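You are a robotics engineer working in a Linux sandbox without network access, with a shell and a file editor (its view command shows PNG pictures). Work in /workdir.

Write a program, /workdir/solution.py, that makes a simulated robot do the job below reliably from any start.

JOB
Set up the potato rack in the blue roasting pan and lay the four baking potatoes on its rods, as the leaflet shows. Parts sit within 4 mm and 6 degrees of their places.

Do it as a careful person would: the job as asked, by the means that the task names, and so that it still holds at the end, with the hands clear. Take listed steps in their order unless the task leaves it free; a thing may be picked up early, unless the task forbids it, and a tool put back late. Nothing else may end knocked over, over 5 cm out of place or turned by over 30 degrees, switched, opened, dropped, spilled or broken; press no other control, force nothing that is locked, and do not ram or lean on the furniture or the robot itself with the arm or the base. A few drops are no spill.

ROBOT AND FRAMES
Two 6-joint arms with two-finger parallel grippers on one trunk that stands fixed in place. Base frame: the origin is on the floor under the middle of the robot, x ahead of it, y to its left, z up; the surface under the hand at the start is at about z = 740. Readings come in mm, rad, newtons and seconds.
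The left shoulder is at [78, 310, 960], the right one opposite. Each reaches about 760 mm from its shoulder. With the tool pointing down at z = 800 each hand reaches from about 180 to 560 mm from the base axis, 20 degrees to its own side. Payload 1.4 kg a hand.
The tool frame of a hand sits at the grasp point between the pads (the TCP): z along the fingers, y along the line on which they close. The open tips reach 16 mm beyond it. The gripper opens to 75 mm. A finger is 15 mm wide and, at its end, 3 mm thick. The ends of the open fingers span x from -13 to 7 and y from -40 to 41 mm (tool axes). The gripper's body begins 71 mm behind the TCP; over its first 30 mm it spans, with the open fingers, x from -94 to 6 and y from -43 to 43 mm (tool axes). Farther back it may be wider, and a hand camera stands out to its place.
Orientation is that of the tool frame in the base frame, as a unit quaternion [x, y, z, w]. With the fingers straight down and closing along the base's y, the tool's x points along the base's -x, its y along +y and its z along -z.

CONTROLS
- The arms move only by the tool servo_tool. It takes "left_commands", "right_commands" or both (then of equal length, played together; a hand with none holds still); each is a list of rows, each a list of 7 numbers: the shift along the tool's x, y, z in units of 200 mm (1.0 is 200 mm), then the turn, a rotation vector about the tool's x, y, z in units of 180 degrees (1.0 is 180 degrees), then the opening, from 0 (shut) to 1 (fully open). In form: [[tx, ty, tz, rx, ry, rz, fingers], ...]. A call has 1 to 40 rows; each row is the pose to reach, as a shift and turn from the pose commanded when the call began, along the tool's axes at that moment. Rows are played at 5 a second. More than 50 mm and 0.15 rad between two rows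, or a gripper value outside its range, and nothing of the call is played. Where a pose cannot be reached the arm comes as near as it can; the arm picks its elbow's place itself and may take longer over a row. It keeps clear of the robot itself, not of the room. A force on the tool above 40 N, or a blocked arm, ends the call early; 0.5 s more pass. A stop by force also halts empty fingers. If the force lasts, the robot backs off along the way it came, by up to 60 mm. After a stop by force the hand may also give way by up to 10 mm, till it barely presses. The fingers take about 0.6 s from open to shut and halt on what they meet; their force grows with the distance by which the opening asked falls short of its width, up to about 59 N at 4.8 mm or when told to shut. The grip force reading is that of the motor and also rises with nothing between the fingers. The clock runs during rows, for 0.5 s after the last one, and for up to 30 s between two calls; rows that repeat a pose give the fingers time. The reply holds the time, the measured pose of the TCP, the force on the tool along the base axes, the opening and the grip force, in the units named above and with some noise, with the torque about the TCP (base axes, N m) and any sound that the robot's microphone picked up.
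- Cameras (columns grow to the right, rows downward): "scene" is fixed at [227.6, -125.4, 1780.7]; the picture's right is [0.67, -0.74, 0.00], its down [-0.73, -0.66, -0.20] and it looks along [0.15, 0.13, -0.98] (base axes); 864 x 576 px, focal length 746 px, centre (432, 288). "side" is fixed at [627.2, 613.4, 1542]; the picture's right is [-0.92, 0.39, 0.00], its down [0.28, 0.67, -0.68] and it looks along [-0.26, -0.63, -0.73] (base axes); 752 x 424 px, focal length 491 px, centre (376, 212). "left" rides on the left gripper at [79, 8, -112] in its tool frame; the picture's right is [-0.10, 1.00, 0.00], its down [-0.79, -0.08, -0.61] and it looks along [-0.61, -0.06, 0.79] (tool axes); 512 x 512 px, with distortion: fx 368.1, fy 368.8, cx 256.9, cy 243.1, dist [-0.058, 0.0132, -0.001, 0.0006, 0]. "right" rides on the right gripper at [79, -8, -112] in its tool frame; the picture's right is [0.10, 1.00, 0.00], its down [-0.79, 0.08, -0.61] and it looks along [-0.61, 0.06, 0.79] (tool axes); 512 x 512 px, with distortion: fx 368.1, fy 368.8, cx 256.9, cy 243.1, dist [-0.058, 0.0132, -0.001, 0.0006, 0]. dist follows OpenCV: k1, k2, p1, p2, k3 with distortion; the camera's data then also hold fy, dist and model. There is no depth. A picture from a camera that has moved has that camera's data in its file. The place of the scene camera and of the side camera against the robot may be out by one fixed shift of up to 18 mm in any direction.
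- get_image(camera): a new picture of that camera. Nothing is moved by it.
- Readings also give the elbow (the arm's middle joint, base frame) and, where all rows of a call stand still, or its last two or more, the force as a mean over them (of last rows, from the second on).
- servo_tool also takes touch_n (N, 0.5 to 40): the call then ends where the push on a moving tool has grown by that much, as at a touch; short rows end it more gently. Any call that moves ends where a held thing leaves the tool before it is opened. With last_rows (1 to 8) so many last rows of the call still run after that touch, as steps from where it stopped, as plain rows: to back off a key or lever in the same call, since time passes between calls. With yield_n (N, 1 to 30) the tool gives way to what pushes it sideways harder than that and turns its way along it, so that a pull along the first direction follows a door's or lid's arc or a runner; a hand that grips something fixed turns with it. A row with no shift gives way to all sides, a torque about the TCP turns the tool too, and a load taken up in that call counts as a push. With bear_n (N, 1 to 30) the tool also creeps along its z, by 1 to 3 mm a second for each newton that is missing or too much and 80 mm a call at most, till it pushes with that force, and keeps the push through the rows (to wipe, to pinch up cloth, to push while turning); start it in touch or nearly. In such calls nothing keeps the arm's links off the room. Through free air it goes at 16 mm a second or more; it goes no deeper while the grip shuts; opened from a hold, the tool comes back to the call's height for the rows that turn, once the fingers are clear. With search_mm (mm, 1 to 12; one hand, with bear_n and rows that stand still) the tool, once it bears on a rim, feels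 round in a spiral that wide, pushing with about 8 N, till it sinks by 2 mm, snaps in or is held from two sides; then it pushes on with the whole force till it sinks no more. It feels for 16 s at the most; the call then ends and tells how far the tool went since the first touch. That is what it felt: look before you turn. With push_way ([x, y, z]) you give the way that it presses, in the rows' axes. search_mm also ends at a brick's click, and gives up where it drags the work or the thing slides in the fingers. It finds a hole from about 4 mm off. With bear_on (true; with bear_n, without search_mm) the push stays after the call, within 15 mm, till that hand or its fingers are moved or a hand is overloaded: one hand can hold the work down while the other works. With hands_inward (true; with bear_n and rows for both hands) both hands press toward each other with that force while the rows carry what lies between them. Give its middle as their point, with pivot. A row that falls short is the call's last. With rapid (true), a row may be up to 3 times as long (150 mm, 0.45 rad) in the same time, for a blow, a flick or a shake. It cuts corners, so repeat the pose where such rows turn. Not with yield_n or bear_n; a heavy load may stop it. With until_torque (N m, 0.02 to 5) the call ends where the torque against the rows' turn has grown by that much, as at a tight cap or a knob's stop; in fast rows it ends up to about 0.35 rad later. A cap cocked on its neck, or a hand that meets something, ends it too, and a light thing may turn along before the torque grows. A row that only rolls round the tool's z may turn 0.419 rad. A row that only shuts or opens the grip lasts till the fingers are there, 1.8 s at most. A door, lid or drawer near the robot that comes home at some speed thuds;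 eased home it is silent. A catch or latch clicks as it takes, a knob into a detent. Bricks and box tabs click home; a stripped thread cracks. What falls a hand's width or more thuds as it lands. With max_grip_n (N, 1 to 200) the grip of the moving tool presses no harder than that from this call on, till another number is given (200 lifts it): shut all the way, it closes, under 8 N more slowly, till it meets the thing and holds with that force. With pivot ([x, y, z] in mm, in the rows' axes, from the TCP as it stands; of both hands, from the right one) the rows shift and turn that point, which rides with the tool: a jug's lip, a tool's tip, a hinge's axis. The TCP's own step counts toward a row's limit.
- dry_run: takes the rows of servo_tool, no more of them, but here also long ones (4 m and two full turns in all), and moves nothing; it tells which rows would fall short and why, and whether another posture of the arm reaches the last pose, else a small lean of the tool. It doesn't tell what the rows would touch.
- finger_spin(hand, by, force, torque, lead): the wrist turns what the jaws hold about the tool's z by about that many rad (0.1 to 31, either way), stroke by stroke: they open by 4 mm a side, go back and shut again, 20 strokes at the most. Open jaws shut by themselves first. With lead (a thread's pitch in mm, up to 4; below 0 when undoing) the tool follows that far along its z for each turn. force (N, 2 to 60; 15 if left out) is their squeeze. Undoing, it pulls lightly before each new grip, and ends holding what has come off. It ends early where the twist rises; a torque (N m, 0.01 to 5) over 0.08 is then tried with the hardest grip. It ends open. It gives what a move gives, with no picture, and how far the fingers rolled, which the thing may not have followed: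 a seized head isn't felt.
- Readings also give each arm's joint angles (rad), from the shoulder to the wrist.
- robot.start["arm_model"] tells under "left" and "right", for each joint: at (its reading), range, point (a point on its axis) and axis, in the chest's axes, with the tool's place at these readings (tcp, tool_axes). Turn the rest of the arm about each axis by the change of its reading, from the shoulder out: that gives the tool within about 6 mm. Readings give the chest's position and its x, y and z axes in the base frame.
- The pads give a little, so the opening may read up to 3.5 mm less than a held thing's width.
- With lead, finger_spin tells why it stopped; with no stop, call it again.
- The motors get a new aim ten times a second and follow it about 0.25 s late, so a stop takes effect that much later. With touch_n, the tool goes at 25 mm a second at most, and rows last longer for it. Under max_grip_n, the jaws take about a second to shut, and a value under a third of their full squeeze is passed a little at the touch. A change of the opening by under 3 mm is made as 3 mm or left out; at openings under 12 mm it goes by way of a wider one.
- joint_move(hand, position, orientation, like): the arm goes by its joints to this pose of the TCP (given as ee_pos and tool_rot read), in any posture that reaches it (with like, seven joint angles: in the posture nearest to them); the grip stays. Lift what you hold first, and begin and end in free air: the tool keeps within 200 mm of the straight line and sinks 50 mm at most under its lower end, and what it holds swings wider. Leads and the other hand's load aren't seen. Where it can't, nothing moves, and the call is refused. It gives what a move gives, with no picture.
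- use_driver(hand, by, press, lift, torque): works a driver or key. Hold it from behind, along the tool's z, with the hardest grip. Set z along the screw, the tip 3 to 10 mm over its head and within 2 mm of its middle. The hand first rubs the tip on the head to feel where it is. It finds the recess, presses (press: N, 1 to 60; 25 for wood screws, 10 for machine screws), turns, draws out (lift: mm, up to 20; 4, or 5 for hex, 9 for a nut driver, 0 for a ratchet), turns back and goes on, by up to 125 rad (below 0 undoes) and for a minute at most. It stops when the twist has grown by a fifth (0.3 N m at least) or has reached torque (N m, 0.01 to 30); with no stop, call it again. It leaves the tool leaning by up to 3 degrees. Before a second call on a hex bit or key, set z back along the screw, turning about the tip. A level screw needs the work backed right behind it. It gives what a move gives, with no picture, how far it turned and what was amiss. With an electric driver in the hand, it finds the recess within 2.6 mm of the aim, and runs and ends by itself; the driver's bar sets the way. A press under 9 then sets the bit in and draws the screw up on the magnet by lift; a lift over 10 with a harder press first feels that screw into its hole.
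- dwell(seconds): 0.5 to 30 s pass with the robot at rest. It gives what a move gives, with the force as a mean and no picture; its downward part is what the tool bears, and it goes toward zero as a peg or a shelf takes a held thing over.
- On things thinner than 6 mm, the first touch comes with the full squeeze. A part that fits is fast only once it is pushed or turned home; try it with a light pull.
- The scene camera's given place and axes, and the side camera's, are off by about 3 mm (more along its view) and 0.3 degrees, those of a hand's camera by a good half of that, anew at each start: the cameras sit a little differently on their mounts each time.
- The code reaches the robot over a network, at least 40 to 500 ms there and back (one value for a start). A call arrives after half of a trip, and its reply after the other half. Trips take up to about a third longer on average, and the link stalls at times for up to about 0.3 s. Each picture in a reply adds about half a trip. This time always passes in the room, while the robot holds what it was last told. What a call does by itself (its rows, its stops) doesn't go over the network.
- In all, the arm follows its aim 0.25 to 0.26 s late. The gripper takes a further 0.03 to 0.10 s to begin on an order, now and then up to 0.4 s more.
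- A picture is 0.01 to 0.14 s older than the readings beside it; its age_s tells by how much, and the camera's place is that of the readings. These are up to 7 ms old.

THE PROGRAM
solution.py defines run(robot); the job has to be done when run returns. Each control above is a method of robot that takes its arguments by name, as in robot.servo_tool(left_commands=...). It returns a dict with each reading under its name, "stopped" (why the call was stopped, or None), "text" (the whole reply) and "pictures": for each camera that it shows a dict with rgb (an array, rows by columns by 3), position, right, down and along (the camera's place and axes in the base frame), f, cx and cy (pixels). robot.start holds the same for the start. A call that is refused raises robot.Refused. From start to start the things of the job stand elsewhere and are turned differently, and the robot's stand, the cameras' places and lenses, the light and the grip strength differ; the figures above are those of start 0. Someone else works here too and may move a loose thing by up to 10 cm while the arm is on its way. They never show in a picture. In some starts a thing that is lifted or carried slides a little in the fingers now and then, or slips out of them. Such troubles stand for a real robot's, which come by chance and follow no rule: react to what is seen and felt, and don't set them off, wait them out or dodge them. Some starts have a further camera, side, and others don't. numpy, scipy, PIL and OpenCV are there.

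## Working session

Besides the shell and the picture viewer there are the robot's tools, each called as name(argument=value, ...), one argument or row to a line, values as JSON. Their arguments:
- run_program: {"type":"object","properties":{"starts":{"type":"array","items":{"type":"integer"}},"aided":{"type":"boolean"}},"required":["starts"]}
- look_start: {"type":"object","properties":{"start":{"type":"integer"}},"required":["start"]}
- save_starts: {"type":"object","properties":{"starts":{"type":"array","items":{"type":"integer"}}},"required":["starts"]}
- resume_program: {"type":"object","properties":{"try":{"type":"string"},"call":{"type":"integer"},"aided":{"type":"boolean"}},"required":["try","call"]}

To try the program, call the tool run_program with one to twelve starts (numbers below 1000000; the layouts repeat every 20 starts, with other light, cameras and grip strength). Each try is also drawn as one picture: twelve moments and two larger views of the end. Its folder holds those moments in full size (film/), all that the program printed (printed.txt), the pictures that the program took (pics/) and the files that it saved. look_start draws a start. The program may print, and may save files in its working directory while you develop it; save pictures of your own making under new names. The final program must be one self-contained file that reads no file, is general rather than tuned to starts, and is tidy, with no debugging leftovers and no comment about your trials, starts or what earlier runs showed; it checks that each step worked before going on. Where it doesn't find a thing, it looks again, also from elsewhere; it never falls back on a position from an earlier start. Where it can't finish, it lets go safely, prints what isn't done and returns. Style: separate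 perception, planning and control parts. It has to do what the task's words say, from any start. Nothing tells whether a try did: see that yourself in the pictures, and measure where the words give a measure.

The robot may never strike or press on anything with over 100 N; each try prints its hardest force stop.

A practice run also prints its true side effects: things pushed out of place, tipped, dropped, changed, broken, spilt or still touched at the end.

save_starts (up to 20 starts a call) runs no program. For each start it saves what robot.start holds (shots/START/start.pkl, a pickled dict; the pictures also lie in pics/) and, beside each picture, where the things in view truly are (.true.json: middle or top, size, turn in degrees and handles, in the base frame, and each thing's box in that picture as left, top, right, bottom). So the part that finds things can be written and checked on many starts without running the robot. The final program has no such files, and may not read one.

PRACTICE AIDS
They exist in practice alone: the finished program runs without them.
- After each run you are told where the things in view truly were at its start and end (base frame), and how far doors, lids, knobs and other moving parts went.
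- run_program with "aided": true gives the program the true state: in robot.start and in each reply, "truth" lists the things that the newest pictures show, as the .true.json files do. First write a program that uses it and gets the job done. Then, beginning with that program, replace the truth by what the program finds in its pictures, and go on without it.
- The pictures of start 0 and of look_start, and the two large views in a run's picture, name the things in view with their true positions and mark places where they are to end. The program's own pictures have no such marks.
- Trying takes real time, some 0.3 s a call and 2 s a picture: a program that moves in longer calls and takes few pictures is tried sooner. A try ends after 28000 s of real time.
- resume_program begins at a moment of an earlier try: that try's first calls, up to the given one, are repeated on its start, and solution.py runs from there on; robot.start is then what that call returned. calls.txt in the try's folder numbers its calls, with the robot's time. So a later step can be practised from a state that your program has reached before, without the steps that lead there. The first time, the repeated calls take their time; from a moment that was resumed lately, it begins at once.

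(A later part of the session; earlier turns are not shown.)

```bash
cd /workdir && ls && wc -l src/*.py && cat s3.py && cat e1.py && cat dbg.py
```

```text
a2.py
ba.py
ba2.py
ba3.pkl
ba3_y.pkl
base.py
build.sh
d1.py
dbg.py
dev.py
e1.py
e2.py
e3.py
extra.py
fit3.pkl
kin.py
lib.py
m1.py
m10.py
m2.py
m3.py
m4.py
m5.py
m6.py
m7.py
m8.py
m9.py
mont.py
p1.py
pb.pkl
pb1.py
pb2.py
pb_out.pkl
pb_out2.pkl
pics
pot.pkl
pot_terms6.pkl
pot_terms7.pkl
pot_terms8.pkl
q1.py
q2.py
q3.py
r1.py
r2.py
r3.py
runs
s1.py
s2.py
s3.py
shots
sim.py
simrun.py
solution.py
src
src_old1
start0
t1.py
t10.py
t2.py
t3.py
t4.py
t5.py
t6.py
t7.py
t8.py
t9.py
v
v16.pkl
v16b.pkl
vis.py
  149 src/10_geometry.py
  278 src/20_view.py
  377 src/25_things.py
   98 src/30_calib.py
   86 src/35_scene.py
  196 src/40_plan.py
   57 src/45_world.py
  206 src/50_arm.py
  433 src/60_job.py
 1880 total
from dev import *
import time
run=(17,0);V,F=load_views(run);L=[l.split() for l in open(rundir(run)+'/log.txt') if not l.startswith('   fit')]
P=[Potato(flat_pose(434+dx,140+dy,760.3,0)) for dx,dy in ((0,0),(2,98),(127,10),(126,88))]
for l in L:
    if l[0]=='inspect':
        v=V[int(l[1])];p=min(P,key=lambda p:norm(v.project(p.pose[:3,3])-[256,100]));print(p.recognise(v),p.pose[:3,3],heading(p.pose).round(1))
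k=[int(l[2]) for l in L if l[:2]==['potato','seen']][1];g=[int(l[1]) for l in L if l[0]=='grasp'][1];p=P[1]
for i in (k,g):
    T=p.pose;print(i,p.follow(V[i],T,spread(6,6,4,2,1,2)),tw(inv(T)@p.pose));p.skin.learn(V[i],p.pose)
h=inv(V[g].pose)@p.pose
for i in range(g+1,g+22):
    t=time.time();ok=p.follow(V[i],V[i].pose@h);T=facing(flat_pose(497,-4,808,89),p.pose[:3,0]);print(i,ok,V[i].opening,tw(inv(T)@p.pose),round(time.time()-t,2));h=inv(V[i].pose)@p.pose
import traceback
def run(robot):
    robot=Spy(robot);job=Job(robot)
    try:
        job.find_things()
        note('chi',job.calibration.solve(),'pan',tw(job.place.pan.pose),true('pan'))
        for h in HANDS: note('offsets',h,job.calibration.offsets(h)/DEG,tw(job.calibration.mount_error(h)),job.calibration.play(h)/DEG)
        job.set_plates();say('plates done')
        job.set_rods();say('rods done')
        job.set_potatoes();say('potatoes done')
    except Trouble as e: say('TROUBLE',e)
    except Exception: say(traceback.format_exc())
    finally: dump()
# ---------------- dev only
import pickle,time
np.set_printoptions(precision=2,suppress=True,linewidth=200)
def tw(T):
    t=to_twist(T);return np.r_[t[:3],t[3:]/DEG]
VIEWS=[];MOVES=[];FOLLOWS=[];FITS=[];TRUTH={};TRUTHS=[]
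_look=Arm.look
def look_(s):
    v=_look(s);v.index=len(VIEWS);v.truth=TRUTH.get('t');v.opening=s.opening;VIEWS.append(v);return v
Arm.look=look_
_fit=fit_shape
def fit_shape(shapes,views,guess,doubt,reaches=(6,4,3,2),start=None):
    f=_fit(shapes,views,guess,doubt,reaches,start)
    if reaches[-1]<4:
        for v in views:
            U=[];M=[]
            for sh in shapes:
                n,p,m,_=sh.find(v,f.pose,3)
                if n: U.append(v.project(apply(f.pose,p)) if isinstance(sh,Skin) else sh.outline(v,f.pose)[1]);M.append(m)
            if U: FITS.append((getattr(v,'index',-1),np.vstack(U),np.vstack(M)))
        LOG.append(fmt('   fit',[getattr(v,'index',-1) for v in views],type(shapes[0]).__name__,f.count,round(f.share,2),tw(inv(guess)@f.pose)))
    return f
class Spy:
    def __init__(s,r): s.r=r;s.start=r.start;s.Refused=r.Refused;s.n=0
    def __getattr__(s,k):
        def f(**kw):
            r=getattr(s.r,k)(**kw);s.n+=1
            if k=='servo_tool': MOVES.append((s.n,kw,{a:b for a,b in r.items() if a not in ('pictures','truth')}))
            if r.get('truth'):
                TRUTH['t']=r['truth'];TRUTHS.append((s.n,r['truth']))
            if r.get('stopped') or 'sound' in r['text'].lower(): say('  !!',s.n,r.get('stopped'),[l for l in r['text'].split('\n') if 'sound' in l.lower() or 'hear' in l.lower()])
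            return r
        return f
LOG=[]
def fmt(*a): return ' '.join(str(x) for x in a)
def note(*a): LOG.append(fmt(*a))
def say(*a): note(*a);print(*a)
def rel_true(name,arm):
    p=true('pan');t=true(name)
    if not p or not t: return None
    P=flat_pose(*p[0][0][:2],740,p[0][1]+90);c,y,tilt=min(t,key=lambda x:norm(np.array(x[0])-arm.tool[:3,3]))
    return 'TRUE',apply(inv(P),c).round(1).tolist(),round((y-p[0][1]-90+45)%90-45),tilt
def rel_place(place):
    p=true('pan');t=true('potato')
    if not p or not t: return None
    P=flat_pose(*p[0][0][:2],740,p[0][1]+90);c,y,tilt=min(t,key=lambda x:norm(apply(inv(P),x[0])[:2]-place))
    return 'TRUE',(apply(inv(P),c)-[*place,68]).round(1).tolist(),round((y-p[0][1]+90)%180-90),tilt
def dump(job=None):
    open('log.txt','w').write('\n'.join(LOG))
    out=[]
    for v in VIEWS:
        w=copy.copy(v);w.image=None;w.light=None;w.free=None;out.append(w.__dict__)
    pickle.dump((out,FITS),open('views.pkl','wb'));pickle.dump(TRUTHS,open('truths.pkl','wb'));pickle.dump((MOVES,FOLLOWS),open('moves.pkl','wb'))
def true(name):
    t=TRUTH.get('t',[]);t=t['things'] if isinstance(t,dict) else t
    return [(x['centre'],x['yaw'],x['tilt']) for x in t if name in x['name']]

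_follow=Arm.follow
def follow_(s,path,*a,**k):
    r0=s.readings.copy();a0=s.angles.copy();aim0=s.aim.copy();d0=s.droop.copy()
    try: _follow(s,path,*a,**k)
    finally: FOLLOWS.append(dict(hand=s.hand,n=len(path),r0=r0,a0=a0,aim0=aim0,goal=np.array(path[-1]),a1=s.angles.copy(),r1=s.readings.copy(),aim=s.aim.copy(),droop=d0))
Arm.follow=follow_
```

```bash
cd /workdir && cat src/60_job.py
```

```text
# ======================================================================================
# THE JOB
# ======================================================================================

PAN_FLOOR, ROD_SEAT, POTATO_SEAT = 3.5, 47.5, 68.0
PLATE_GRIP, ROD_GRIP = (-38, 0, 36), (-49, 0, 4.3)
PLATE_LOAD = box_balls((-80, 0, 0), (80, 0, 52), 3), 0.45
ROD_LOAD = box_balls((-122, 0, -6), (122, 0, 6), 6), 0.4
POTATO_LOAD = box_balls((-44, 0, -24), (44, 0, 24), 24), 1.0
NEAR_CORNER, FAR_CORNER = shift(-76, 0, 0), shift(76, 0, 0)
POTATO_PLACES = ((38, -52), (38, 52), (-38, -52), (-38, 52))
RELAY = POTATO_PLACES[-1]


class Job:
    def __init__(self, robot):
        self.robot = robot
        self.calibration = Calibration({hand: Chain(robot.start, hand) for hand in HANDS})
        self.room = Room()
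        self.arms = {hand: Arm(robot, hand, self.calibration, self.room) for hand in HANDS}
        self.arms["left"].other, self.arms["right"].other = self.arms["right"], self.arms["left"]
        self.scene_shift = np.eye(4)
        self.place = None

    def overview(self):
        view = View("scene", self.robot.get_image(camera="scene")["pictures"]["scene"])
        view.pose = self.scene_shift @ view.given
        return view

    def park(self, arm):
        arm.travel(pose(DOWN, (280, 440 * SIDE[arm.hand], 960)))

    def find_things(self):
        self.room.put(("unknown",), shift(0, 0, TABLE_Z), (300, -700, 0), (800, 500, 100))
        for arm in self.arms.values():
            arm.fingers(0)
            self.park(arm)
        self.first = self.overview()
        found = survey(self.first)
        place = self.place = Workplace(self.calibration, self.room, found)
        surveyed = place.pan.pose
        for arm in self.arms.values():
            self.calibrate(arm)
            self.park(arm)
        self.scene_shift = place.pan.pose @ inv(surveyed)
        place.rest.moved_to(self.scene_shift @ place.rest.pose)
        for potato in place.potatoes:
            potato.pose = self.scene_shift @ potato.pose
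        place.refresh()

    def look_at(self, arm, target, yaw, pitch, distance, row_angle, gap=25.0):
        """Takes a picture of a point from as near to the given way as the arm can."""
        arm.plan.other_arm = arm.other.plan.balls(arm.other.angles)
        changes = sorted(itertools.product((0, 12, -12, 25, -25, 45, -45), (0, 8, -8, 16, -16, 26), (0, -25, 30, 60)),
                         key=lambda c: abs(c[0]) / 15 + abs(c[1]) / 8 + abs(c[2]) / 25)
        T = arm.plan.first_free((aim_camera(arm.mount, target, yaw + a, pitch + b, distance + c, row_angle)
                                 for a, b, c in changes), gap)
        if T is None:
            raise Trouble("the %s arm has no place to look from" % arm.hand)
        arm.travel(T)
        return arm.look()

    def calibrate(self, arm):
        """Looks at the pan and the holder from several sides, coming nearer as the arm's errors become known."""
        ways = [(20, 0, 330, 0.1), (55, 5, 310, 0.25), (90, 15, 280, 0.4), (25, 25, 240, 0.1),
                (0, 5, 330, 0.1), (40, 15, 300, 0.1), (70, 5, 330, 0.2), (10, 20, 280, 0.1)]
        seen = 0
        for yaw, pitch, distance, share in ways:
            target = (1 - share) * self.place.pan.pose[:3, 3] + share * self.place.holder.pose[:3, 3] + [0, 0, 20]
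            view = self.look_at(arm, target, -SIDE[arm.hand] * yaw, pitch, distance, 12, (70, 50, 40, 35)[seen])
            if self.place.pan.sight(view) is not None or self.place.pan.find_again(view) is not None:
                self.place.holder.sight(view)
                self.place.refresh()
                seen += 1
            if seen == 4:
                return
        raise Trouble("the %s hand's camera doesn't find the pan" % arm.hand)

    # ---- plates

    def track_plate(self, arm, view, distance=10, turn=10):
        """Finds how the plate sits in the fingers."""
        view, tool = view.with_hand(), self.calibration.tool(view)
        view.pose = self.calibration.camera(view)
        T = PLATE_EDGE_ON[0].search(view, tool @ arm.held, PLATE_GRIP, distance, turn)
        fit = fit_shape(PLATE_EDGE_ON, [view], T, spread(1, 0.7, 1, 0.3, 1, 0.3), (3, 2, 2))
        if not fit.good(100, 0.6):
            raise Trouble("the plate isn't where the fingers took it")
        arm.hold(inv(tool) @ fit.pose)

    def take_plate(self, arm, slot, seat):
        source = shift(slot, 0, 6) @ pose(rot_z(-90 * SIDE[arm.hand]))
        for pitch in (20, 23, 26, 30, 34):
            grip = grasp(pitch, 0, PLATE_GRIP)
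            angles = [arm.plan.angles(lifted(T @ grip, 45)) for T in (self.place.pan.pose @ seat, self.place.holder.pose @ source)]
            if all(q is not None and q[2] > 58 * DEG for q in angles):
                break
        arm.fingers(30)
        arm.travel(lifted(self.place.holder.pose @ source @ grip, 55))
        holder = self.place.holder.sight(arm.look())
        if holder is None:
            raise Trouble("the holder isn't where it was")
        arm.line(holder @ source @ grip)
        arm.settle(inv(grip), holder @ source, spread(2, 1, 2, 1, 1, 0.7))
        arm.fingers(0, 200)
        if arm.opening < 2.5:
            raise Trouble("the fingers missed the plate")
        arm.hold(inv(grip), PLATE_LOAD)
        self.place.holder.touched()
        arm.rise(50)
        self.track_plate(arm, arm.look())

    def see_slot(self, arm):
        view = arm.look()
        self.track_plate(arm, view)
        pan = self.place.see_pan(view.without(apply(arm.tool @ arm.held, PLATE[0].vertices)))
        if pan is None:
            raise Trouble("the pan isn't where it was")
        return pan

    def insert_plate(self, arm, seat):
        """Lowers the plate's near corner into its slot, then the far one."""
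        arm.travel(lifted(self.place.pan.pose @ seat @ inv(arm.held), 60))
        pan, tolerance = self.see_slot(arm), spread(1.2, 0.35, 4, 1.2, 0.7, 0.2)
        for aside, yaw in ((0, 0), (0, 0), (0, 0.45), (0, -0.45), (0.8, 0), (-0.8, 0), (0, 0.9), (0, -0.9)):
            entry = seat @ shift(2, aside, POST_TOP - PAN_FLOOR) @ NEAR_CORNER @ pose(rot_z(yaw) @ rot_y(-4.5))
            arm.line(arm.above(arm.held @ NEAR_CORNER, pan @ entry, 10))
            for _ in range(6):
                pan = self.see_slot(arm)
                if np.abs(arm.miss(arm.held @ NEAR_CORNER, pan @ entry, tolerance, 10)[0]).max() < 1.3:
                    break
                arm.settle(arm.held @ NEAR_CORNER, pan @ entry, tolerance, 10)
            note('aligned',_,tw(inv(pan@seat)@arm.tool@arm.held@shift(0,0,26)),rel_true('notched',arm))
            self.place.pan.touched()
            if self.sink_plate(arm, pan):
                break
            arm.line(lifted(arm.tool, 25), 6, False)
        else:
            raise Trouble("the plate doesn't go into its slots")
        arm.line(pan @ seat @ shift(0, 0, -2) @ inv(arm.held), 4, False)
        note('seated',tw(inv(pan@seat)@arm.tool@arm.held),arm.reply[arm.hand+'_contact_force'])
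        arm.let_go(22)
        arm.rise(45)
        side = SIDE[arm.hand]
        self.place.plates[side] = seat
        self.place.refresh()
        view = self.look_at(arm, (pan @ seat)[:3, 3] + [0, 0, 30], -60 * side, 10, 230, 18)
        pan = self.place.see_pan(view)
        plate = None if pan is None else self.place.see_plate(view, pan, side)
        note('left',plate is not None and tw(inv(pan@seat)@plate),rel_true('notched',arm))
        if plate is not None:
            self.place.plates[side] = seat @ shift((inv(pan) @ plate)[0, 3], 0, 0)

    def sink_plate(self, arm, pan):
        """Sinks the plate till both corners are between their posts; False if it comes to rest on them."""
        def height():
            return max((inv(pan) @ arm.tool @ arm.held @ corner)[2, 3] for corner in (NEAR_CORNER, FAR_CORNER))

        for press in (0, 2, 5, 9):
            before = height()
            if before < POST_TOP - 4:
                return True
            came = arm.sink(arm.held @ FAR_CORNER, min(before - POST_TOP + 7, 16), press)
            note('  sunk',round(came,1),round(height(),1),arm.reply[arm.hand+'_contact_force'])
            if press and came < 1.5:
                break
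        return height() < POST_TOP - 4

    def set_plates(self):
        for hand, slot in (("right", 24), ("left", -24)):
            arm, seat = self.arms[hand], shift(0, 110 * SIDE[hand], PAN_FLOOR)
            self.take_plate(arm, slot, seat)
            self.insert_plate(arm, seat)
            arm.fingers(0)
            self.park(arm)



    # ---- rods

    def track_rod(self, arm, view):
        tool = self.calibration.tool(view)
        view.pose = self.calibration.camera(view)
        fit = fit_held_rod(view, tool @ arm.held)
        note('rod in hand',view.index,fit.count,round(fit.share,2),tw(inv(tool@arm.held@shift(-49,0,0))@fit.pose@shift(-49,0,0)))
        if arm.opening < 4:
            raise Trouble("the rod has left the fingers")
        if fit.good(25, 0.55):
            arm.hold(inv(tool) @ fit.pose)
        rod = tool @ arm.held
        return view.without(apply(rod, RodHead(-1).vertices)).without(apply(rod, corners((-116, -4, -4), (122, 4, 4))))

    def take_rod(self, arm, y):
        source, grip, rest = shift(0, y, 22), grasp(30, 0, ROD_GRIP), self.place.rest
        arm.fingers(24)
        arm.travel(lifted(rest.pose @ source @ grip, 50))
        seen = rest.sight(arm.look())
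        if seen is None:
            raise Trouble("the rest isn't where it was")
        arm.line(seen @ source @ grip)
        arm.settle(inv(grip), seen @ source, spread(2, 1, 1.5, 2, 1, 1))
        arm.fingers(0, 200)
        if arm.opening < 4:
            raise Trouble("the fingers missed the rod")
        arm.hold(inv(grip), ROD_LOAD)
        rest.touched()
        arm.rise(50)
        self.track_rod(arm, arm.look())

    def stand_off(self, arm, seat, hidden):
        """Looks at the pan from above and behind a seat, and returns the pan's pose."""
        raised = arm.plan.leaning(lifted(self.place.pan.pose @ seat @ shift(-70, 0, 0), 75), arm.held)
        arm.travel(raised @ inv(arm.held))
        view = hidden(arm, arm.look())
        pan = self.place.see_pan(view)
        note('pan seen',view.index,pan is not None and tw(inv(self.place.pan.pose)@pan))
        if pan is None and self.place.see_plate(view, self.place.pan.pose, SIDE[arm.hand]) is None:
            raise Trouble("the pan isn't where it was")
        return self.place.pan.pose if pan is None else pan

    def see_notches(self, arm, x):
        """The pose of a rod that lies in a pair of notches, going by the plate under the camera."""
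        view, side = self.track_rod(arm, arm.look()), SIDE[arm.hand]
        pan = self.place.pan.pose
        plate = self.place.see_plate(view, pan, side)
        if plate is None:
            raise Trouble("the plate isn't where it was")
        near, far = (apply(T, (x, 0, ROD_SEAT - PAN_FLOOR)) for T in (plate, pan @ self.place.plates[-side]))
        error = near - apply(pan @ self.place.plates[side], (x, 0, ROD_SEAT - PAN_FLOOR))
        note('plate seen',view.index,error)
        way = unit((far + error / 2 - near) * [1, 1, 0])
        return flat_pose(*(near + 110 * way), np.arctan2(way[1], way[0]) / DEG)

    def lay_rod(self, arm, x):
        seat = shift(x, 0, ROD_SEAT) @ pose(rot_z(-90 * SIDE[arm.hand]))
        pan = self.stand_off(arm, seat, self.track_rod)
        rolled = arm.plan.leaning(pan @ seat, arm.held)
        lean, notches = inv(pan @ seat) @ rolled, pan @ seat
        tolerance = spread(1, 1.2, 3, 3, 0.5, 0.4)
        arm.travel(arm.above(arm.held, lifted(rolled, 3.5), 35))
        arm.line(arm.above(arm.held, lifted(rolled, 3.5), 18))
        for _ in range(5):
            notches = self.see_notches(arm, x)
            point = arm.held @ inv(lean)
            arc = arm.chain.jacobian(arm.angles, notches)[:3, 1]
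            goal = notches @ shift(-10 * arc[0] / arc[2], 0, 3.5)
            if np.abs(arm.miss(point, goal, tolerance, 18)[0]).max() < 1.3:
                break
            arm.settle(point, goal, tolerance, 18)
        note('aligned',_,round(tw(lean)[3]),tw(inv(notches)@arm.tool@point),rel_true('rack rod',arm))
        self.set_down(arm, point, notches, 1.0)
        notches = self.see_notches(arm, x)
        ends = apply(inv(notches) @ arm.tool @ arm.held, [(-110, 0, 0), (110, 0, 0)]) - [(-110, 0, 0), (110, 0, 0)]
        note('sunk',ends.ravel(),rel_true('rack rod',arm))
        arm.let_go(18)
        arm.line(arm.tool @ shift(0, 0, -30))
        arm.line(arm.tool @ shift(12, 0, -35), 25)
        arm.look()
        note('left',rel_true('rack rod',arm))
        self.place.rods.append(x)
        self.place.pan.touched(0.7)
        self.place.refresh()

    def set_down(self, arm, point, seat, above):
        """Sinks a frame on the tool till it is that little above its seat, or rests on something."""
        press = 0.0
        while press < 7:
            height = (inv(seat) @ arm.tool @ point)[2, 3]
            if height < above + 1.5:
                break
            came = arm.sink(point, height - above, press)
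            note('  sank',round(height,1),round(came,1),press)
            press += 2.0 if came > 1 else 3.0

    def set_rods(self):
        arm, rest = self.arms["right"], self.place.rest
        view = self.look_at(arm, rest.pose[:3, 3], heading(rest.pose), 5, 340, 9)
        if rest.sight(view) is None:
            raise Trouble("the rest isn't where it was")
        for y, x in zip(REST_PLACES[::-1], (-21, -55, 55, 21)):
            self.take_rod(arm, y)
            self.lay_rod(arm, x)
        arm.fingers(0)
        self.park(arm)

    # ---- potatoes

    def inspect_potato(self, potato):
        arm = self.arms["left" if potato.pose[1, 3] > 0 else "right"]
        potato.pose = lifted(potato.pose, self.calibration.table + POTATO_HEIGHT - potato.pose[2, 3])
        view = self.look_at(arm, potato.pose[:3, 3], 0, 10, 200, 16)
        T=potato.pose
        if not potato.recognise(view):
            raise Trouble("a potato isn't where it was")
        note('inspect',view.index,tw(inv(T)@potato.pose))

    def track_potato(self, arm, potato):
        view = arm.look()
        tool = self.calibration.tool(view)
        if not potato.follow(view, tool @ arm.held):
            raise Trouble("the potato isn't where the fingers took it")
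        note('potato in hand',view.index,tw(inv(tool@arm.held)@potato.pose))
        arm.hold(inv(tool) @ potato.pose)
        return view.without(apply(potato.pose, POTATO[0].vertices))

    def see_potato(self, arm, potato, doubt):
        view = arm.look()
        T=potato.pose
        if not potato.follow(view, potato.pose, doubt):
            raise Trouble("the potato isn't where it was")
        note('potato seen',view.index,tw(inv(T)@potato.pose))
        potato.skin.learn(view, potato.pose)

    def take_potato(self, arm, potato, grip):
        arm.fingers(68)
        arm.travel(potato.pose @ grip @ shift(-15, 0, -55))
        self.see_potato(arm, potato, spread(6, 6, 4, 2, 1, 2))
        arm.line(potato.pose @ grip @ shift(0, 0, -35), 20)
        arm.line(potato.pose @ grip, 8)
        self.see_potato(arm, potato, spread(1, 1, 1, 0.5, 0.5, 0.5))
        self.grip_potato(arm, potato, grip)
        arm.rise(50)
        self.track_potato(arm, potato)

    def grip_potato(self, arm, potato, grip):
        arm.settle(inv(grip), potato.pose, spread(2, 1.2, 1.5, 1.5, 2, 1.5))
        arm.fingers(0, 18)
        if arm.opening < 35:
            raise Trouble("the fingers missed the potato")
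        held = inv(arm.tool) @ potato.pose
        arm.hold(shift(0, -held[1, 3], 0) @ held, POTATO_LOAD)
        potato.place = None
        self.place.refresh(potato)

    def seat_potato(self, arm, potato, seat):
        """Brings the potato just above its seat, midway between the rods, and opens the fingers."""
        arm.line(arm.above(arm.held, seat, 10))
        self.track_potato(arm, potato)
        arm.settle(arm.held, seat, spread(1.2, 1, 3, 1.2, 1.5, 1.2), 10)
        self.set_down(arm, arm.held, seat, 2.0)
        goal, tolerance = lifted(seat, 1.0), spread(1.2, 0.5, 1.2, 1.5, 1.5, 1.2)
        for _ in range(3):
            self.track_potato(arm, potato)
            if np.abs(arm.miss(arm.held, goal, tolerance)[0]).max() < 1.2:
                break
            arm.settle(arm.held, goal, tolerance, tries=4)
        T = arm.tool @ arm.held
        note('sunk',_,tw(inv(seat)@T),rel_true('potato',arm))
        arm.let_go(arm.opening + 6)
        arm.fingers(66)
        if not potato.follow(arm.look(), T, spread(3, 3, 3, 10, 3, 3)):
            raise Trouble("the potato hasn't stayed on the rods")

    def lay_potato(self, arm, potato, place):
        def seat():
            flat = facing(self.place.pan.pose @ self.place.potato_seat(place), (0, -SIDE[arm.hand], 0))
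            turn = inv(arm.held) @ pose(DOWN) @ upright(pose(DOWN) @ arm.held, (1, 0, 0))
            return flat, turn

        flat, turn = seat()
        goal = arm.plan.leaning(flat, arm.held @ turn, 1.0)
        arm.travel(arm.above(arm.held @ turn, goal, 45))
        seen = self.place.see_pan(self.track_potato(arm, potato))
        note('pan seen',seen is not None and tw(inv(self.place.pan.pose)@seen))
        flat, turn = seat()
        aim = flat
        for _ in range(4):
            self.seat_potato(arm, potato, arm.plan.leaning(aim, arm.held @ turn, 1.0) @ inv(turn))
            error = to_twist(inv(flat) @ potato.pose @ turn)
            note('settled',tw(turn@inv(flat)@potato.pose),rel_true('potato',arm))
            if _ == 3 or place == RELAY and len(self.place.laid) < 3 or (abs(error[0]) < 2.0 and abs(error[3]) < 3 * DEG):
                break
            aim = flat @ shift(0, error[1] - 0.16 * error[3] / DEG, error[2])
            grip = inv(potato.pose @ turn) @ arm.tool
            self.grip_potato(arm, potato, turn @ pose(grip[:3, :3]) @ shift(0, 0, -7))
            arm.rise(12)
        potato.place = place
        arm.line(arm.tool @ shift(0, 0, -50))
        self.place.pan.touched(0.7)
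        self.place.refresh()

    def check_potatoes(self, arm):
        pan = self.place.pan.pose
        arm.fingers(0)
        view = self.look_at(arm, apply(pan, (0, 0, 30)), heading(pan) - 10 * SIDE[arm.hand], 0, 300, 15)
        pan = self.place.see_pan(view)
        if pan is None:
            raise Trouble("the pan isn't where it was")
        for place, potato in self.place.laid.items():
            ok = potato.follow(view, potato.pose, spread(4, 3, 1.5, 6, 2, 3))
            note('laid',view.index,place,ok,tw(inv(facing(pan@flat_pose(*place,68,90),potato.pose[:3,0]))@potato.pose),rel_place(place))

    def best_move(self, potatoes, places, most_lean, most_roll):
        moves, pan = [], self.place.pan.pose
        for arm, potato, place in itertools.product(self.arms.values(), potatoes, places):
            arm.plan.other_arm, opening, arm.plan.opening = np.zeros((0, 4)), arm.plan.opening, 68
            seat = facing(pan @ self.place.potato_seat(place), (0, -SIDE[arm.hand], 0))
            plan = plan_potato(arm.plan, potato.pose, ("potato", potato), seat, most_lean, most_roll)
            arm.plan.opening = opening
            if plan is not None:
                own_side = place[1] * SIDE[arm.hand] > 0
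                moves.append((plan[0] + 10 * own_side, arm, potato, plan[1], place))
        return min(moves, key=lambda move: move[0])[1:] if moves else None

    def next_potato_move(self):
        laid, loose = self.place.laid, [potato for potato in self.place.potatoes if not potato.place]
        empty = [place for place in POTATO_PLACES[:3] if place not in laid]
        row = [place for place in empty if place[0] == empty[0][0]]
        if row and RELAY in laid:
            return self.best_move([laid[RELAY]], row, 24, 0) or self.best_move([laid[RELAY]], row, 36, 15)
        if row:
            awkward = sorted(loose, key=lambda potato: -upright(potato.pose, (1, 0, 0))[2, 1])
            return self.best_move(loose, row, 21, 3) or self.best_move(awkward[:1], [RELAY], 24, 15) or self.best_move(loose, [RELAY], 36, 15)
        if RELAY not in laid:
            return self.best_move(loose, [RELAY], 24, 15)
        return None

    def set_potatoes(self):
        for potato in self.place.potatoes:
            self.inspect_potato(potato)
        self.place.refresh()
        while True:
            move = self.next_potato_move()
            if move is None:
                break
            arm, potato, grip, place = move
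            note('MOVE',arm.hand,self.place.potatoes.index(potato),place,tw(grip@pose(DOWN))[3:].round())
            self.park(arm.other)
            self.take_potato(arm, potato, grip)
            self.lay_potato(arm, potato, place)
            self.check_potatoes(arm)
        for arm in self.arms.values():
            self.park(arm)
```

```bash
cd /workdir && cat src/10_geometry.py src/20_view.py
```

```text
"""Sets up the potato rack in the roasting pan and lays the four potatoes on its rods.

The file has four parts: geometry, perception, planning and control. The job itself is at
the end. Lengths are in mm; poses are 4 x 4 matrices.
"""
import copy
import itertools

import cv2
import numpy as np
from numpy.linalg import inv, norm
from scipy.linalg import block_diag
from scipy.ndimage import gaussian_filter1d
from scipy.spatial.transform import Rotation

# ======================================================================================
# GEOMETRY
# ======================================================================================

DEG = np.pi / 180
HANDS = ("left", "right")
SIDE = {"left": 1, "right": -1}
TABLE_Z = 740.0
DOWN = np.diag([-1.0, 1.0, -1.0])


def unit(v):
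    v = np.asarray(v, float)
    return v / (norm(v, axis=-1, keepdims=True) + 1e-12)


def rot(vector):
    return cv2.Rodrigues(np.asarray(vector, float))[0]


def rotvec(matrix):
    return Rotation.from_matrix(matrix[:3, :3]).as_rotvec()


def rot_x(degrees):
    return rot([degrees * DEG, 0, 0])


def rot_y(degrees):
    return rot([0, degrees * DEG, 0])


def rot_z(degrees):
    return rot([0, 0, degrees * DEG])


def pose(rotation=np.eye(3), position=(0, 0, 0)):
    T = np.eye(4)
    T[:3, :3], T[:3, 3] = rotation, position
    return T


def shift(x, y, z):
    return pose(position=(x, y, z))


def flat_pose(x, y, z, yaw):
    return pose(rot_z(yaw), (x, y, z))


def from_twist(twist):
    return pose(rot(twist[3:]), twist[:3])


def to_twist(T):
    return np.r_[T[:3, 3], rotvec(T)]


def apply(T, points):
    return np.asarray(points, float) @ T[:3, :3].T + T[:3, 3]


def heading(T):
    return np.arctan2(T[1, 0], T[0, 0]) / DEG


def spread(x, y, z, roll, pitch, yaw):
    """Standard deviations of a pose, in mm and degrees along its own axes."""
    return np.array([x, y, z, roll * DEG, pitch * DEG, yaw * DEG])


def facing(T, direction):
    """Of the two poses of a thing that is alike at both ends, the one whose x points this way."""
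    return T if T[:3, 0] @ np.asarray(direction, float) >= 0 else T @ pose(rot_z(180))


def upright(T, direction):
    """Of the four poses of a thing that is alike on both sides too, the one that also has its z up."""
    return facing(T if T[2, 2] >= 0 else T @ pose(rot_x(180)), direction)


class Chain:
    """Kinematics of one arm, over its six real joints."""

    JOINTS = [0, 1, 3, 4, 5, 6]

    def __init__(self, start, hand):
        model, chest = start["arm_model"][hand], np.array(start["chest position"])
        self.at = np.array(model["at"])[self.JOINTS]
        self.range = np.array(model["range"])[self.JOINTS]
        self.points = np.array(model["point"])[self.JOINTS] + chest
        self.axes = unit(np.array(model["axis"])[self.JOINTS])
        axes = Rotation.from_matrix(np.array(model["tool_axes"]).T).as_matrix()
        self.tool = pose(axes, np.array(model["tcp"]) + chest)

    def frames(self, q):
        """The tool's pose and each joint's point and axis."""
        R, p, points, axes = np.eye(3), np.zeros(3), [], []
        for point, axis, angle in zip(self.points, self.axes, q - self.at):
            points.append(R @ point + p)
            axes.append(R @ axis)
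            turn = rot(axis * angle)
            p, R = p + R @ (point - turn @ point), R @ turn
        return pose(R, p) @ self.tool, np.array(points), np.array(axes)

    def forward(self, q):
        return self.frames(q)[0]

    def jacobian(self, q, frame):
        """How a frame that rides on the tool moves with each joint, along its own axes."""
        _, points, axes = self.frames(q)
        R = frame[:3, :3]
        return np.vstack([(np.cross(axes, frame[:3, 3] - points) @ R).T, (axes @ R).T])

    def inverse(self, T, seed):
        """The joint angles for a pose, or None if it is out of reach."""
        q, best = np.array(seed, float), np.inf
        for step in range(60):
            F, points, axes = self.frames(q)
            error = np.r_[T[:3, 3] - F[:3, 3], 200 * rotvec(T[:3, :3] @ F[:3, :3].T)]
            size = norm(error)
            if size < 0.03:
                return q
            if step > 8 and size > 0.98 * best:
                break
            best = min(best, size)
            J = np.vstack([np.cross(axes, F[:3, 3] - points).T, 200 * axes.T])
            change = np.linalg.solve(J.T @ J + 10 * np.eye(6), J.T @ error)
            q = q + change * min(1.0, 0.4 / np.abs(change).max())
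            q = np.clip(q, self.range[:, 0], self.range[:, 1])
            q[2] = max(q[2], 0.28)
        return None


# ======================================================================================
# PERCEPTION
# ======================================================================================

def blueness(colours):
    return np.log((colours[..., 2] + 8) / (colours[..., 0] + 8))


def white_balanced(rgb):
    """The picture with its colour cast taken out, judged by the things in it that are about grey."""
    image = rgb.astype(np.float32)
    few = image[::6, ::6].reshape(-1, 3)
    grey = few[(np.abs(blueness(few) - 0.05) < 0.22) & (few[:, 1] > 60) & (few.max(1) < 245)]
    if len(grey) > 50:
        image *= np.median(grey[:, 1:2] / grey, axis=0)
    return image


class View:
    """One picture, with its lens and the pose that the camera is believed to have."""

    FINGER = np.array([(7, 0, 17), (7, 3, 17), (-4, 0, 17), (-4, 3, 17), (6, 27, -52), (6, 33, -71),
                       (6, 0, -71), (-68, 0, -71), (-68, 27, -71)], float)

    def __init__(self, name, picture):
        self.name, self.rgb = name, picture["rgb"]
        self.image = white_balanced(self.rgb)
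        self.light = cv2.GaussianBlur(np.log(self.image.mean(2) + 20), (0, 0), 0.9)
        self.height, self.width = self.rgb.shape[:2]
        axes = np.array([picture["right"], picture["down"], picture["along"]]).T
        self.given = pose(Rotation.from_matrix(axes).as_matrix(), picture["position"])
        self.pose = self.given
        self.focal = np.array([picture["f"], picture.get("fy", picture["f"])], float)
        self.centre = np.array([picture["cx"], picture["cy"]], float) - 0.5
        self.dist = np.array(picture.get("dist", np.zeros(5)), float)
        self.free = np.ones((self.height, self.width), bool)
        self.joints = self.slack = self.mount = None

    def ride(self, joints, slack, mount, opening):
        """Notes where a hand's camera was, and blanks out the hand's own fingers and body."""
        self.joints, self.slack, self.mount = joints, slack, mount
        hidden = np.zeros(self.free.shape, np.uint8)
        for side in (1, -1):
            finger = (self.FINGER + [0, opening / 2, 0]) * [1, side, 1]
            pixels = self.project(apply(self.pose @ inv(mount), finger))
            cv2.fillConvexPoly(hidden, cv2.convexHull(np.round(pixels).astype(np.int32)), 1)
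        hidden[int(0.69 * self.height):] = 1
        self.free = cv2.dilate(hidden, np.ones((15, 15), np.uint8)) == 0

    def with_hand(self):
        """The same view with the fingers not blanked out, for what lies between them."""
        other = copy.copy(self)
        other.free = self.free.copy()
        other.free[:int(0.7 * self.height)] = True
        return other

    def without(self, points, margin=5):
        """The same view with the convex hull of these points blanked out."""
        other = copy.copy(self)
        points = points[(points - self.eye) @ self.pose[:3, 2] > 10]
        if len(points) > 2:
            hull = cv2.convexHull(np.clip(self.project(points), -9999, 9999).astype(np.int32))
            hidden = cv2.fillConvexPoly(np.zeros(self.free.shape, np.uint8), hull, 1)
            other.free = self.free & (cv2.dilate(hidden, np.ones((2 * margin + 1,) * 2, np.uint8)) == 0)
        return other

    @property
    def eye(self):
        return self.pose[:3, 3]

    def project(self, points):
        X = (np.asarray(points, float) - self.eye) @ self.pose[:3, :3]
        depth = np.maximum(X[..., 2], 1e-3)
        x, y = X[..., 0] / depth, X[..., 1] / depth
        k1, k2, p1, p2, k3 = self.dist
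        r2 = np.minimum(x * x + y * y, 2.0)
        gain = 1 + r2 * (k1 + r2 * (k2 + r2 * k3))
        bent = [x * gain + 2 * p1 * x * y + p2 * (r2 + 2 * x * x),
                y * gain + p1 * (r2 + 2 * y * y) + 2 * p2 * x * y]
        return np.stack(bent, -1) * self.focal + self.centre

    def rays(self, pixels):
        K = np.array([[self.focal[0], 0, self.centre[0]], [0, self.focal[1], self.centre[1]], [0, 0, 1]])
        flat = cv2.undistortPoints(np.asarray(pixels, float).reshape(-1, 1, 2), K, self.dist).reshape(-1, 2)
        return np.c_[flat, np.ones(len(flat))] @ self.pose[:3, :3].T

    def on_level(self, pixels, z):
        rays = self.rays(pixels)
        return self.eye + rays * ((z - self.eye[2]) / rays[:, 2])[:, None]

    def sample(self, pixels, image=None):
        """Picture values at a two-dimensional array of pixel places."""
        image = self.image if image is None else image
        return cv2.remap(image, pixels.astype(np.float32), None, cv2.INTER_LINEAR,
                         borderMode=cv2.BORDER_REPLICATE)

    def shows(self, pixels, margin=3):
        """Which pixel places lie in the picture and are not behind the camera's own hand."""
        u, v = pixels[..., 0], pixels[..., 1]
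        inside = (u > margin) & (v > margin) & (u < self.width - 1 - margin) & (v < self.height - 1 - margin)
        rows = np.clip(np.round(v), 0, self.height - 1).astype(int)
        columns = np.clip(np.round(u), 0, self.width - 1).astype(int)
        return inside & self.free[rows, columns]

    def profiles(self, pixels, normals, reach, along=2):
        """Colours across edges: the offsets in pixels, and one row of colours for each edge."""
        offsets = np.arange(-reach, reach + 0.01, 0.5)
        lines = pixels[:, None] + normals[:, None] * offsets[None, :, None]
        tangents = np.c_[-normals[:, 1], normals[:, 0]][:, None]
        rows = [self.sample(lines + tangents * k) for k in range(-along, along + 1)]
        return offsets, np.mean(rows, 0)


def linear(colours):
    """Picture values made proportional to light, in which blur leaves an edge in its place."""
    return 255 * (np.maximum(colours, 0) / 255) ** 2.2


def slope(rows, blur=1.0):
    return np.gradient(gaussian_filter1d(rows, blur, axis=1), 0.5, axis=1)


def closeness(offsets, reach):
    return np.exp(-0.5 * (offsets / reach) ** 2) * (np.abs(offsets) <= reach)


def peaks(rows, offsets):
    """Place, height and index of the highest value in each row."""
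    k = np.clip(rows.argmax(1), 1, len(offsets) - 2)
    i = np.arange(len(rows))
    a, b, c = rows[i, k - 1], rows[i, k], rows[i, k + 1]
    return offsets[k] + 0.5 * np.clip(0.5 * (a - c) / np.minimum(a - 2 * b + c, -1e-6), -1, 1), b, k


def behind_box(points, eye, low, high):
    rays = points - eye + 1e-9
    a, b = (np.asarray(low) - eye) / rays, (np.asarray(high) - eye) / rays
    enter, leave = np.minimum(a, b).max(1), np.maximum(a, b).min(1)
    return (enter < leave) & (enter < 1) & (leave > 0)


class Shape:
    """A thing's edges, and how they are told in a picture.

    `covers` are boxes in its own frame that hide what lies behind them.
    """

    covers = ()

    def covered(self, boxes):
        other = copy.copy(self)
        other.covers = self.covers + tuple(boxes)
        return other

    def edges(self, eye, spacing):
        """Points and tangents of the edges that show from a place in the thing's own frame.

        The cross product of the tangent and the line of sight points out of the thing.
        """
        raise NotImplementedError

    def match(self, view, pixels, normals, reach):
        """How far along its normal each edge is found, and whether it is found at all."""
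        offsets, colours = view.profiles(pixels, normals, reach + 2)
        strength = norm(slope(colours), axis=2)
        rough, _, k = peaks(strength * closeness(offsets, reach), offsets)
        found, _, _ = peaks(norm(slope(linear(colours)), axis=2) * (np.abs(offsets - rough[:, None]) < 1.8), offsets)
        return found, strength[np.arange(len(k)), k] > 5.0

    def find(self, view, T, reach):
        """How many points are looked for; and of those found, the points, their pixels and normals."""
        points, pixels, normals = self.outline(view, T)
        if not len(points):
            return 0, points, pixels, normals
        offsets, ok = self.match(view, pixels, normals, reach)
        return len(points), points[ok], (pixels + normals * offsets[:, None])[ok], normals[ok]

    def scores(self, view, T, moves):
        """How well the edges lie on those of a picture (0 to 1), for each shift in the thing's frame."""
        points, _, normals = self.outline(view, T, 5.0)
        if not len(points):
            return np.zeros(len(moves))
        light = cv2.GaussianBlur(np.log(view.image + 20), (0, 0), 1.0)
        places = view.project(apply(T, points + moves[:, None]))
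        down, right = (view.sample(places, np.gradient(light, axis=k)) for k in (0, 1))
        nx, ny = normals[:, :1], normals[:, 1:]
        strength = (np.abs(right * nx + down * ny) - np.abs(right * ny - down * nx)).max(2)
        return (np.clip(strength / 0.05, 0, 1) * view.shows(places)).mean(1)

    def outline(self, view, T, spacing=4.0):
        """The edges in a picture: points in the thing's frame, their pixels and their normals."""
        eye = apply(inv(T), view.eye)
        points, tangents = self.edges(eye, spacing / view.focal[0])
        pixels = view.project(apply(T, points))
        steps = view.project(apply(T, points + 0.1 * tangents)) - pixels
        ahead = (apply(T, points) - view.eye) @ view.pose[:3, 2] > 15
        keep = ahead & view.shows(pixels) & (norm(steps, axis=1) > 1e-3)
        for low, high in self.covers:
            keep &= ~behind_box(points, eye, low, high)
        steps = unit(steps[keep])
        return points[keep], pixels[keep], np.c_[steps[:, 1], -steps[:, 0]]


class Fit:
    """A fitted pose, with the number and share of edge points that agree with it.

    `information` and `measured` tell what the pictures alone say of the pose.
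    """

    def __init__(self, T, count=0, share=0.0, information=np.zeros((6, 6)), measured=None):
        self.pose, self.count, self.share = T, count, share
        self.information, self.measured = information, measured

    def good(self, count, share):
        return self.count >= count and self.share >= share


def fit_shape(shapes, views, guess, doubt, reaches=(6, 4, 3, 2), start=None):
    """Moves a shape until its edges lie on those of the pictures.

    It is held near the guess by `doubt`: standard deviations, or a covariance.
    """
    prior = np.diag(doubt ** -2.0) if doubt.ndim == 1 else inv(doubt)
    T = guess if start is None else start
    probes = np.diag([0.01] * 3 + [1e-4] * 3)
    for reach in reaches:
        found, expected = [], 0
        for view, shape in itertools.product(views, shapes):
            sought, *matches = shape.find(view, T, reach)
            expected += sought
            found.append((view, *matches))
        if sum(len(f[1]) for f in found) < 6:
            return Fit(T)

        def misses(at):
            return np.concatenate([((v.project(apply(at, p)) - m) * n).sum(1) for v, p, m, n in found])

        r = misses(T)
        J = np.array([(misses(T @ from_twist(p)) - r) / p.sum() for p in probes]).T
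        for scale in (1.0, 0.5, 0.25, 0.2):
            weights = 1 / (1 + (r / max(0.5, scale * reach)) ** 2) / max(1.0, 0.2 * reach) ** 2
            information = J.T @ (J * weights[:, None])
            pull = J.T @ (weights * r) + prior @ to_twist(inv(guess) @ T)
            T = T @ from_twist(-np.linalg.solve(information + prior, pull))
            r = misses(T)
    count = int((np.abs(r) < 1.2).sum())
    alone = -np.linalg.solve(information + 1e-3 * prior, J.T @ (weights * r))
    return Fit(T, count, count / expected, information, T @ from_twist(alone))


def along_lines(starts, ends, eye, spacing):
    """Points on straight edges, evenly spread as seen from the eye; and the edge of each."""
    a, b = starts - eye, ends - eye
    angles = np.arccos(np.clip((unit(a) * unit(b)).sum(1), -1, 1))
    total = np.r_[0, np.cumsum(angles)]
    marks = np.arange(spacing / 2, total[-1], spacing)
    k = np.searchsorted(total, marks, "right") - 1
    t = (marks - total[k]) / angles[k]
    near, far = norm(a[k], axis=1) * np.sin(t * angles[k]), norm(b[k], axis=1) * np.sin((1 - t) * angles[k])
    t = (near / (near + far))[:, None]
    return starts[k] * (1 - t) + ends[k] * t, unit(ends - starts)[k], k


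class Convex(Shape):
    """A convex thing, of which the silhouette is used."""

    def __init__(self, vertices):
        self.vertices = np.asarray(vertices, float)

    def edges(self, eye, spacing):
        rays = unit(self.vertices - eye)
        ahead = unit(rays.min(0) + rays.max(0))
        across = unit(np.cross(ahead, [0.3, 0.5, 0.8]))
        flat = rays @ np.c_[across, np.cross(ahead, across)] / np.maximum(rays @ ahead, 0.02)[:, None]
        hull = self.vertices[cv2.convexHull((1000 * flat).astype(np.float32), returnPoints=False).ravel()]
        return along_lines(hull, np.roll(hull, -1, 0), eye, spacing)[:2]
```

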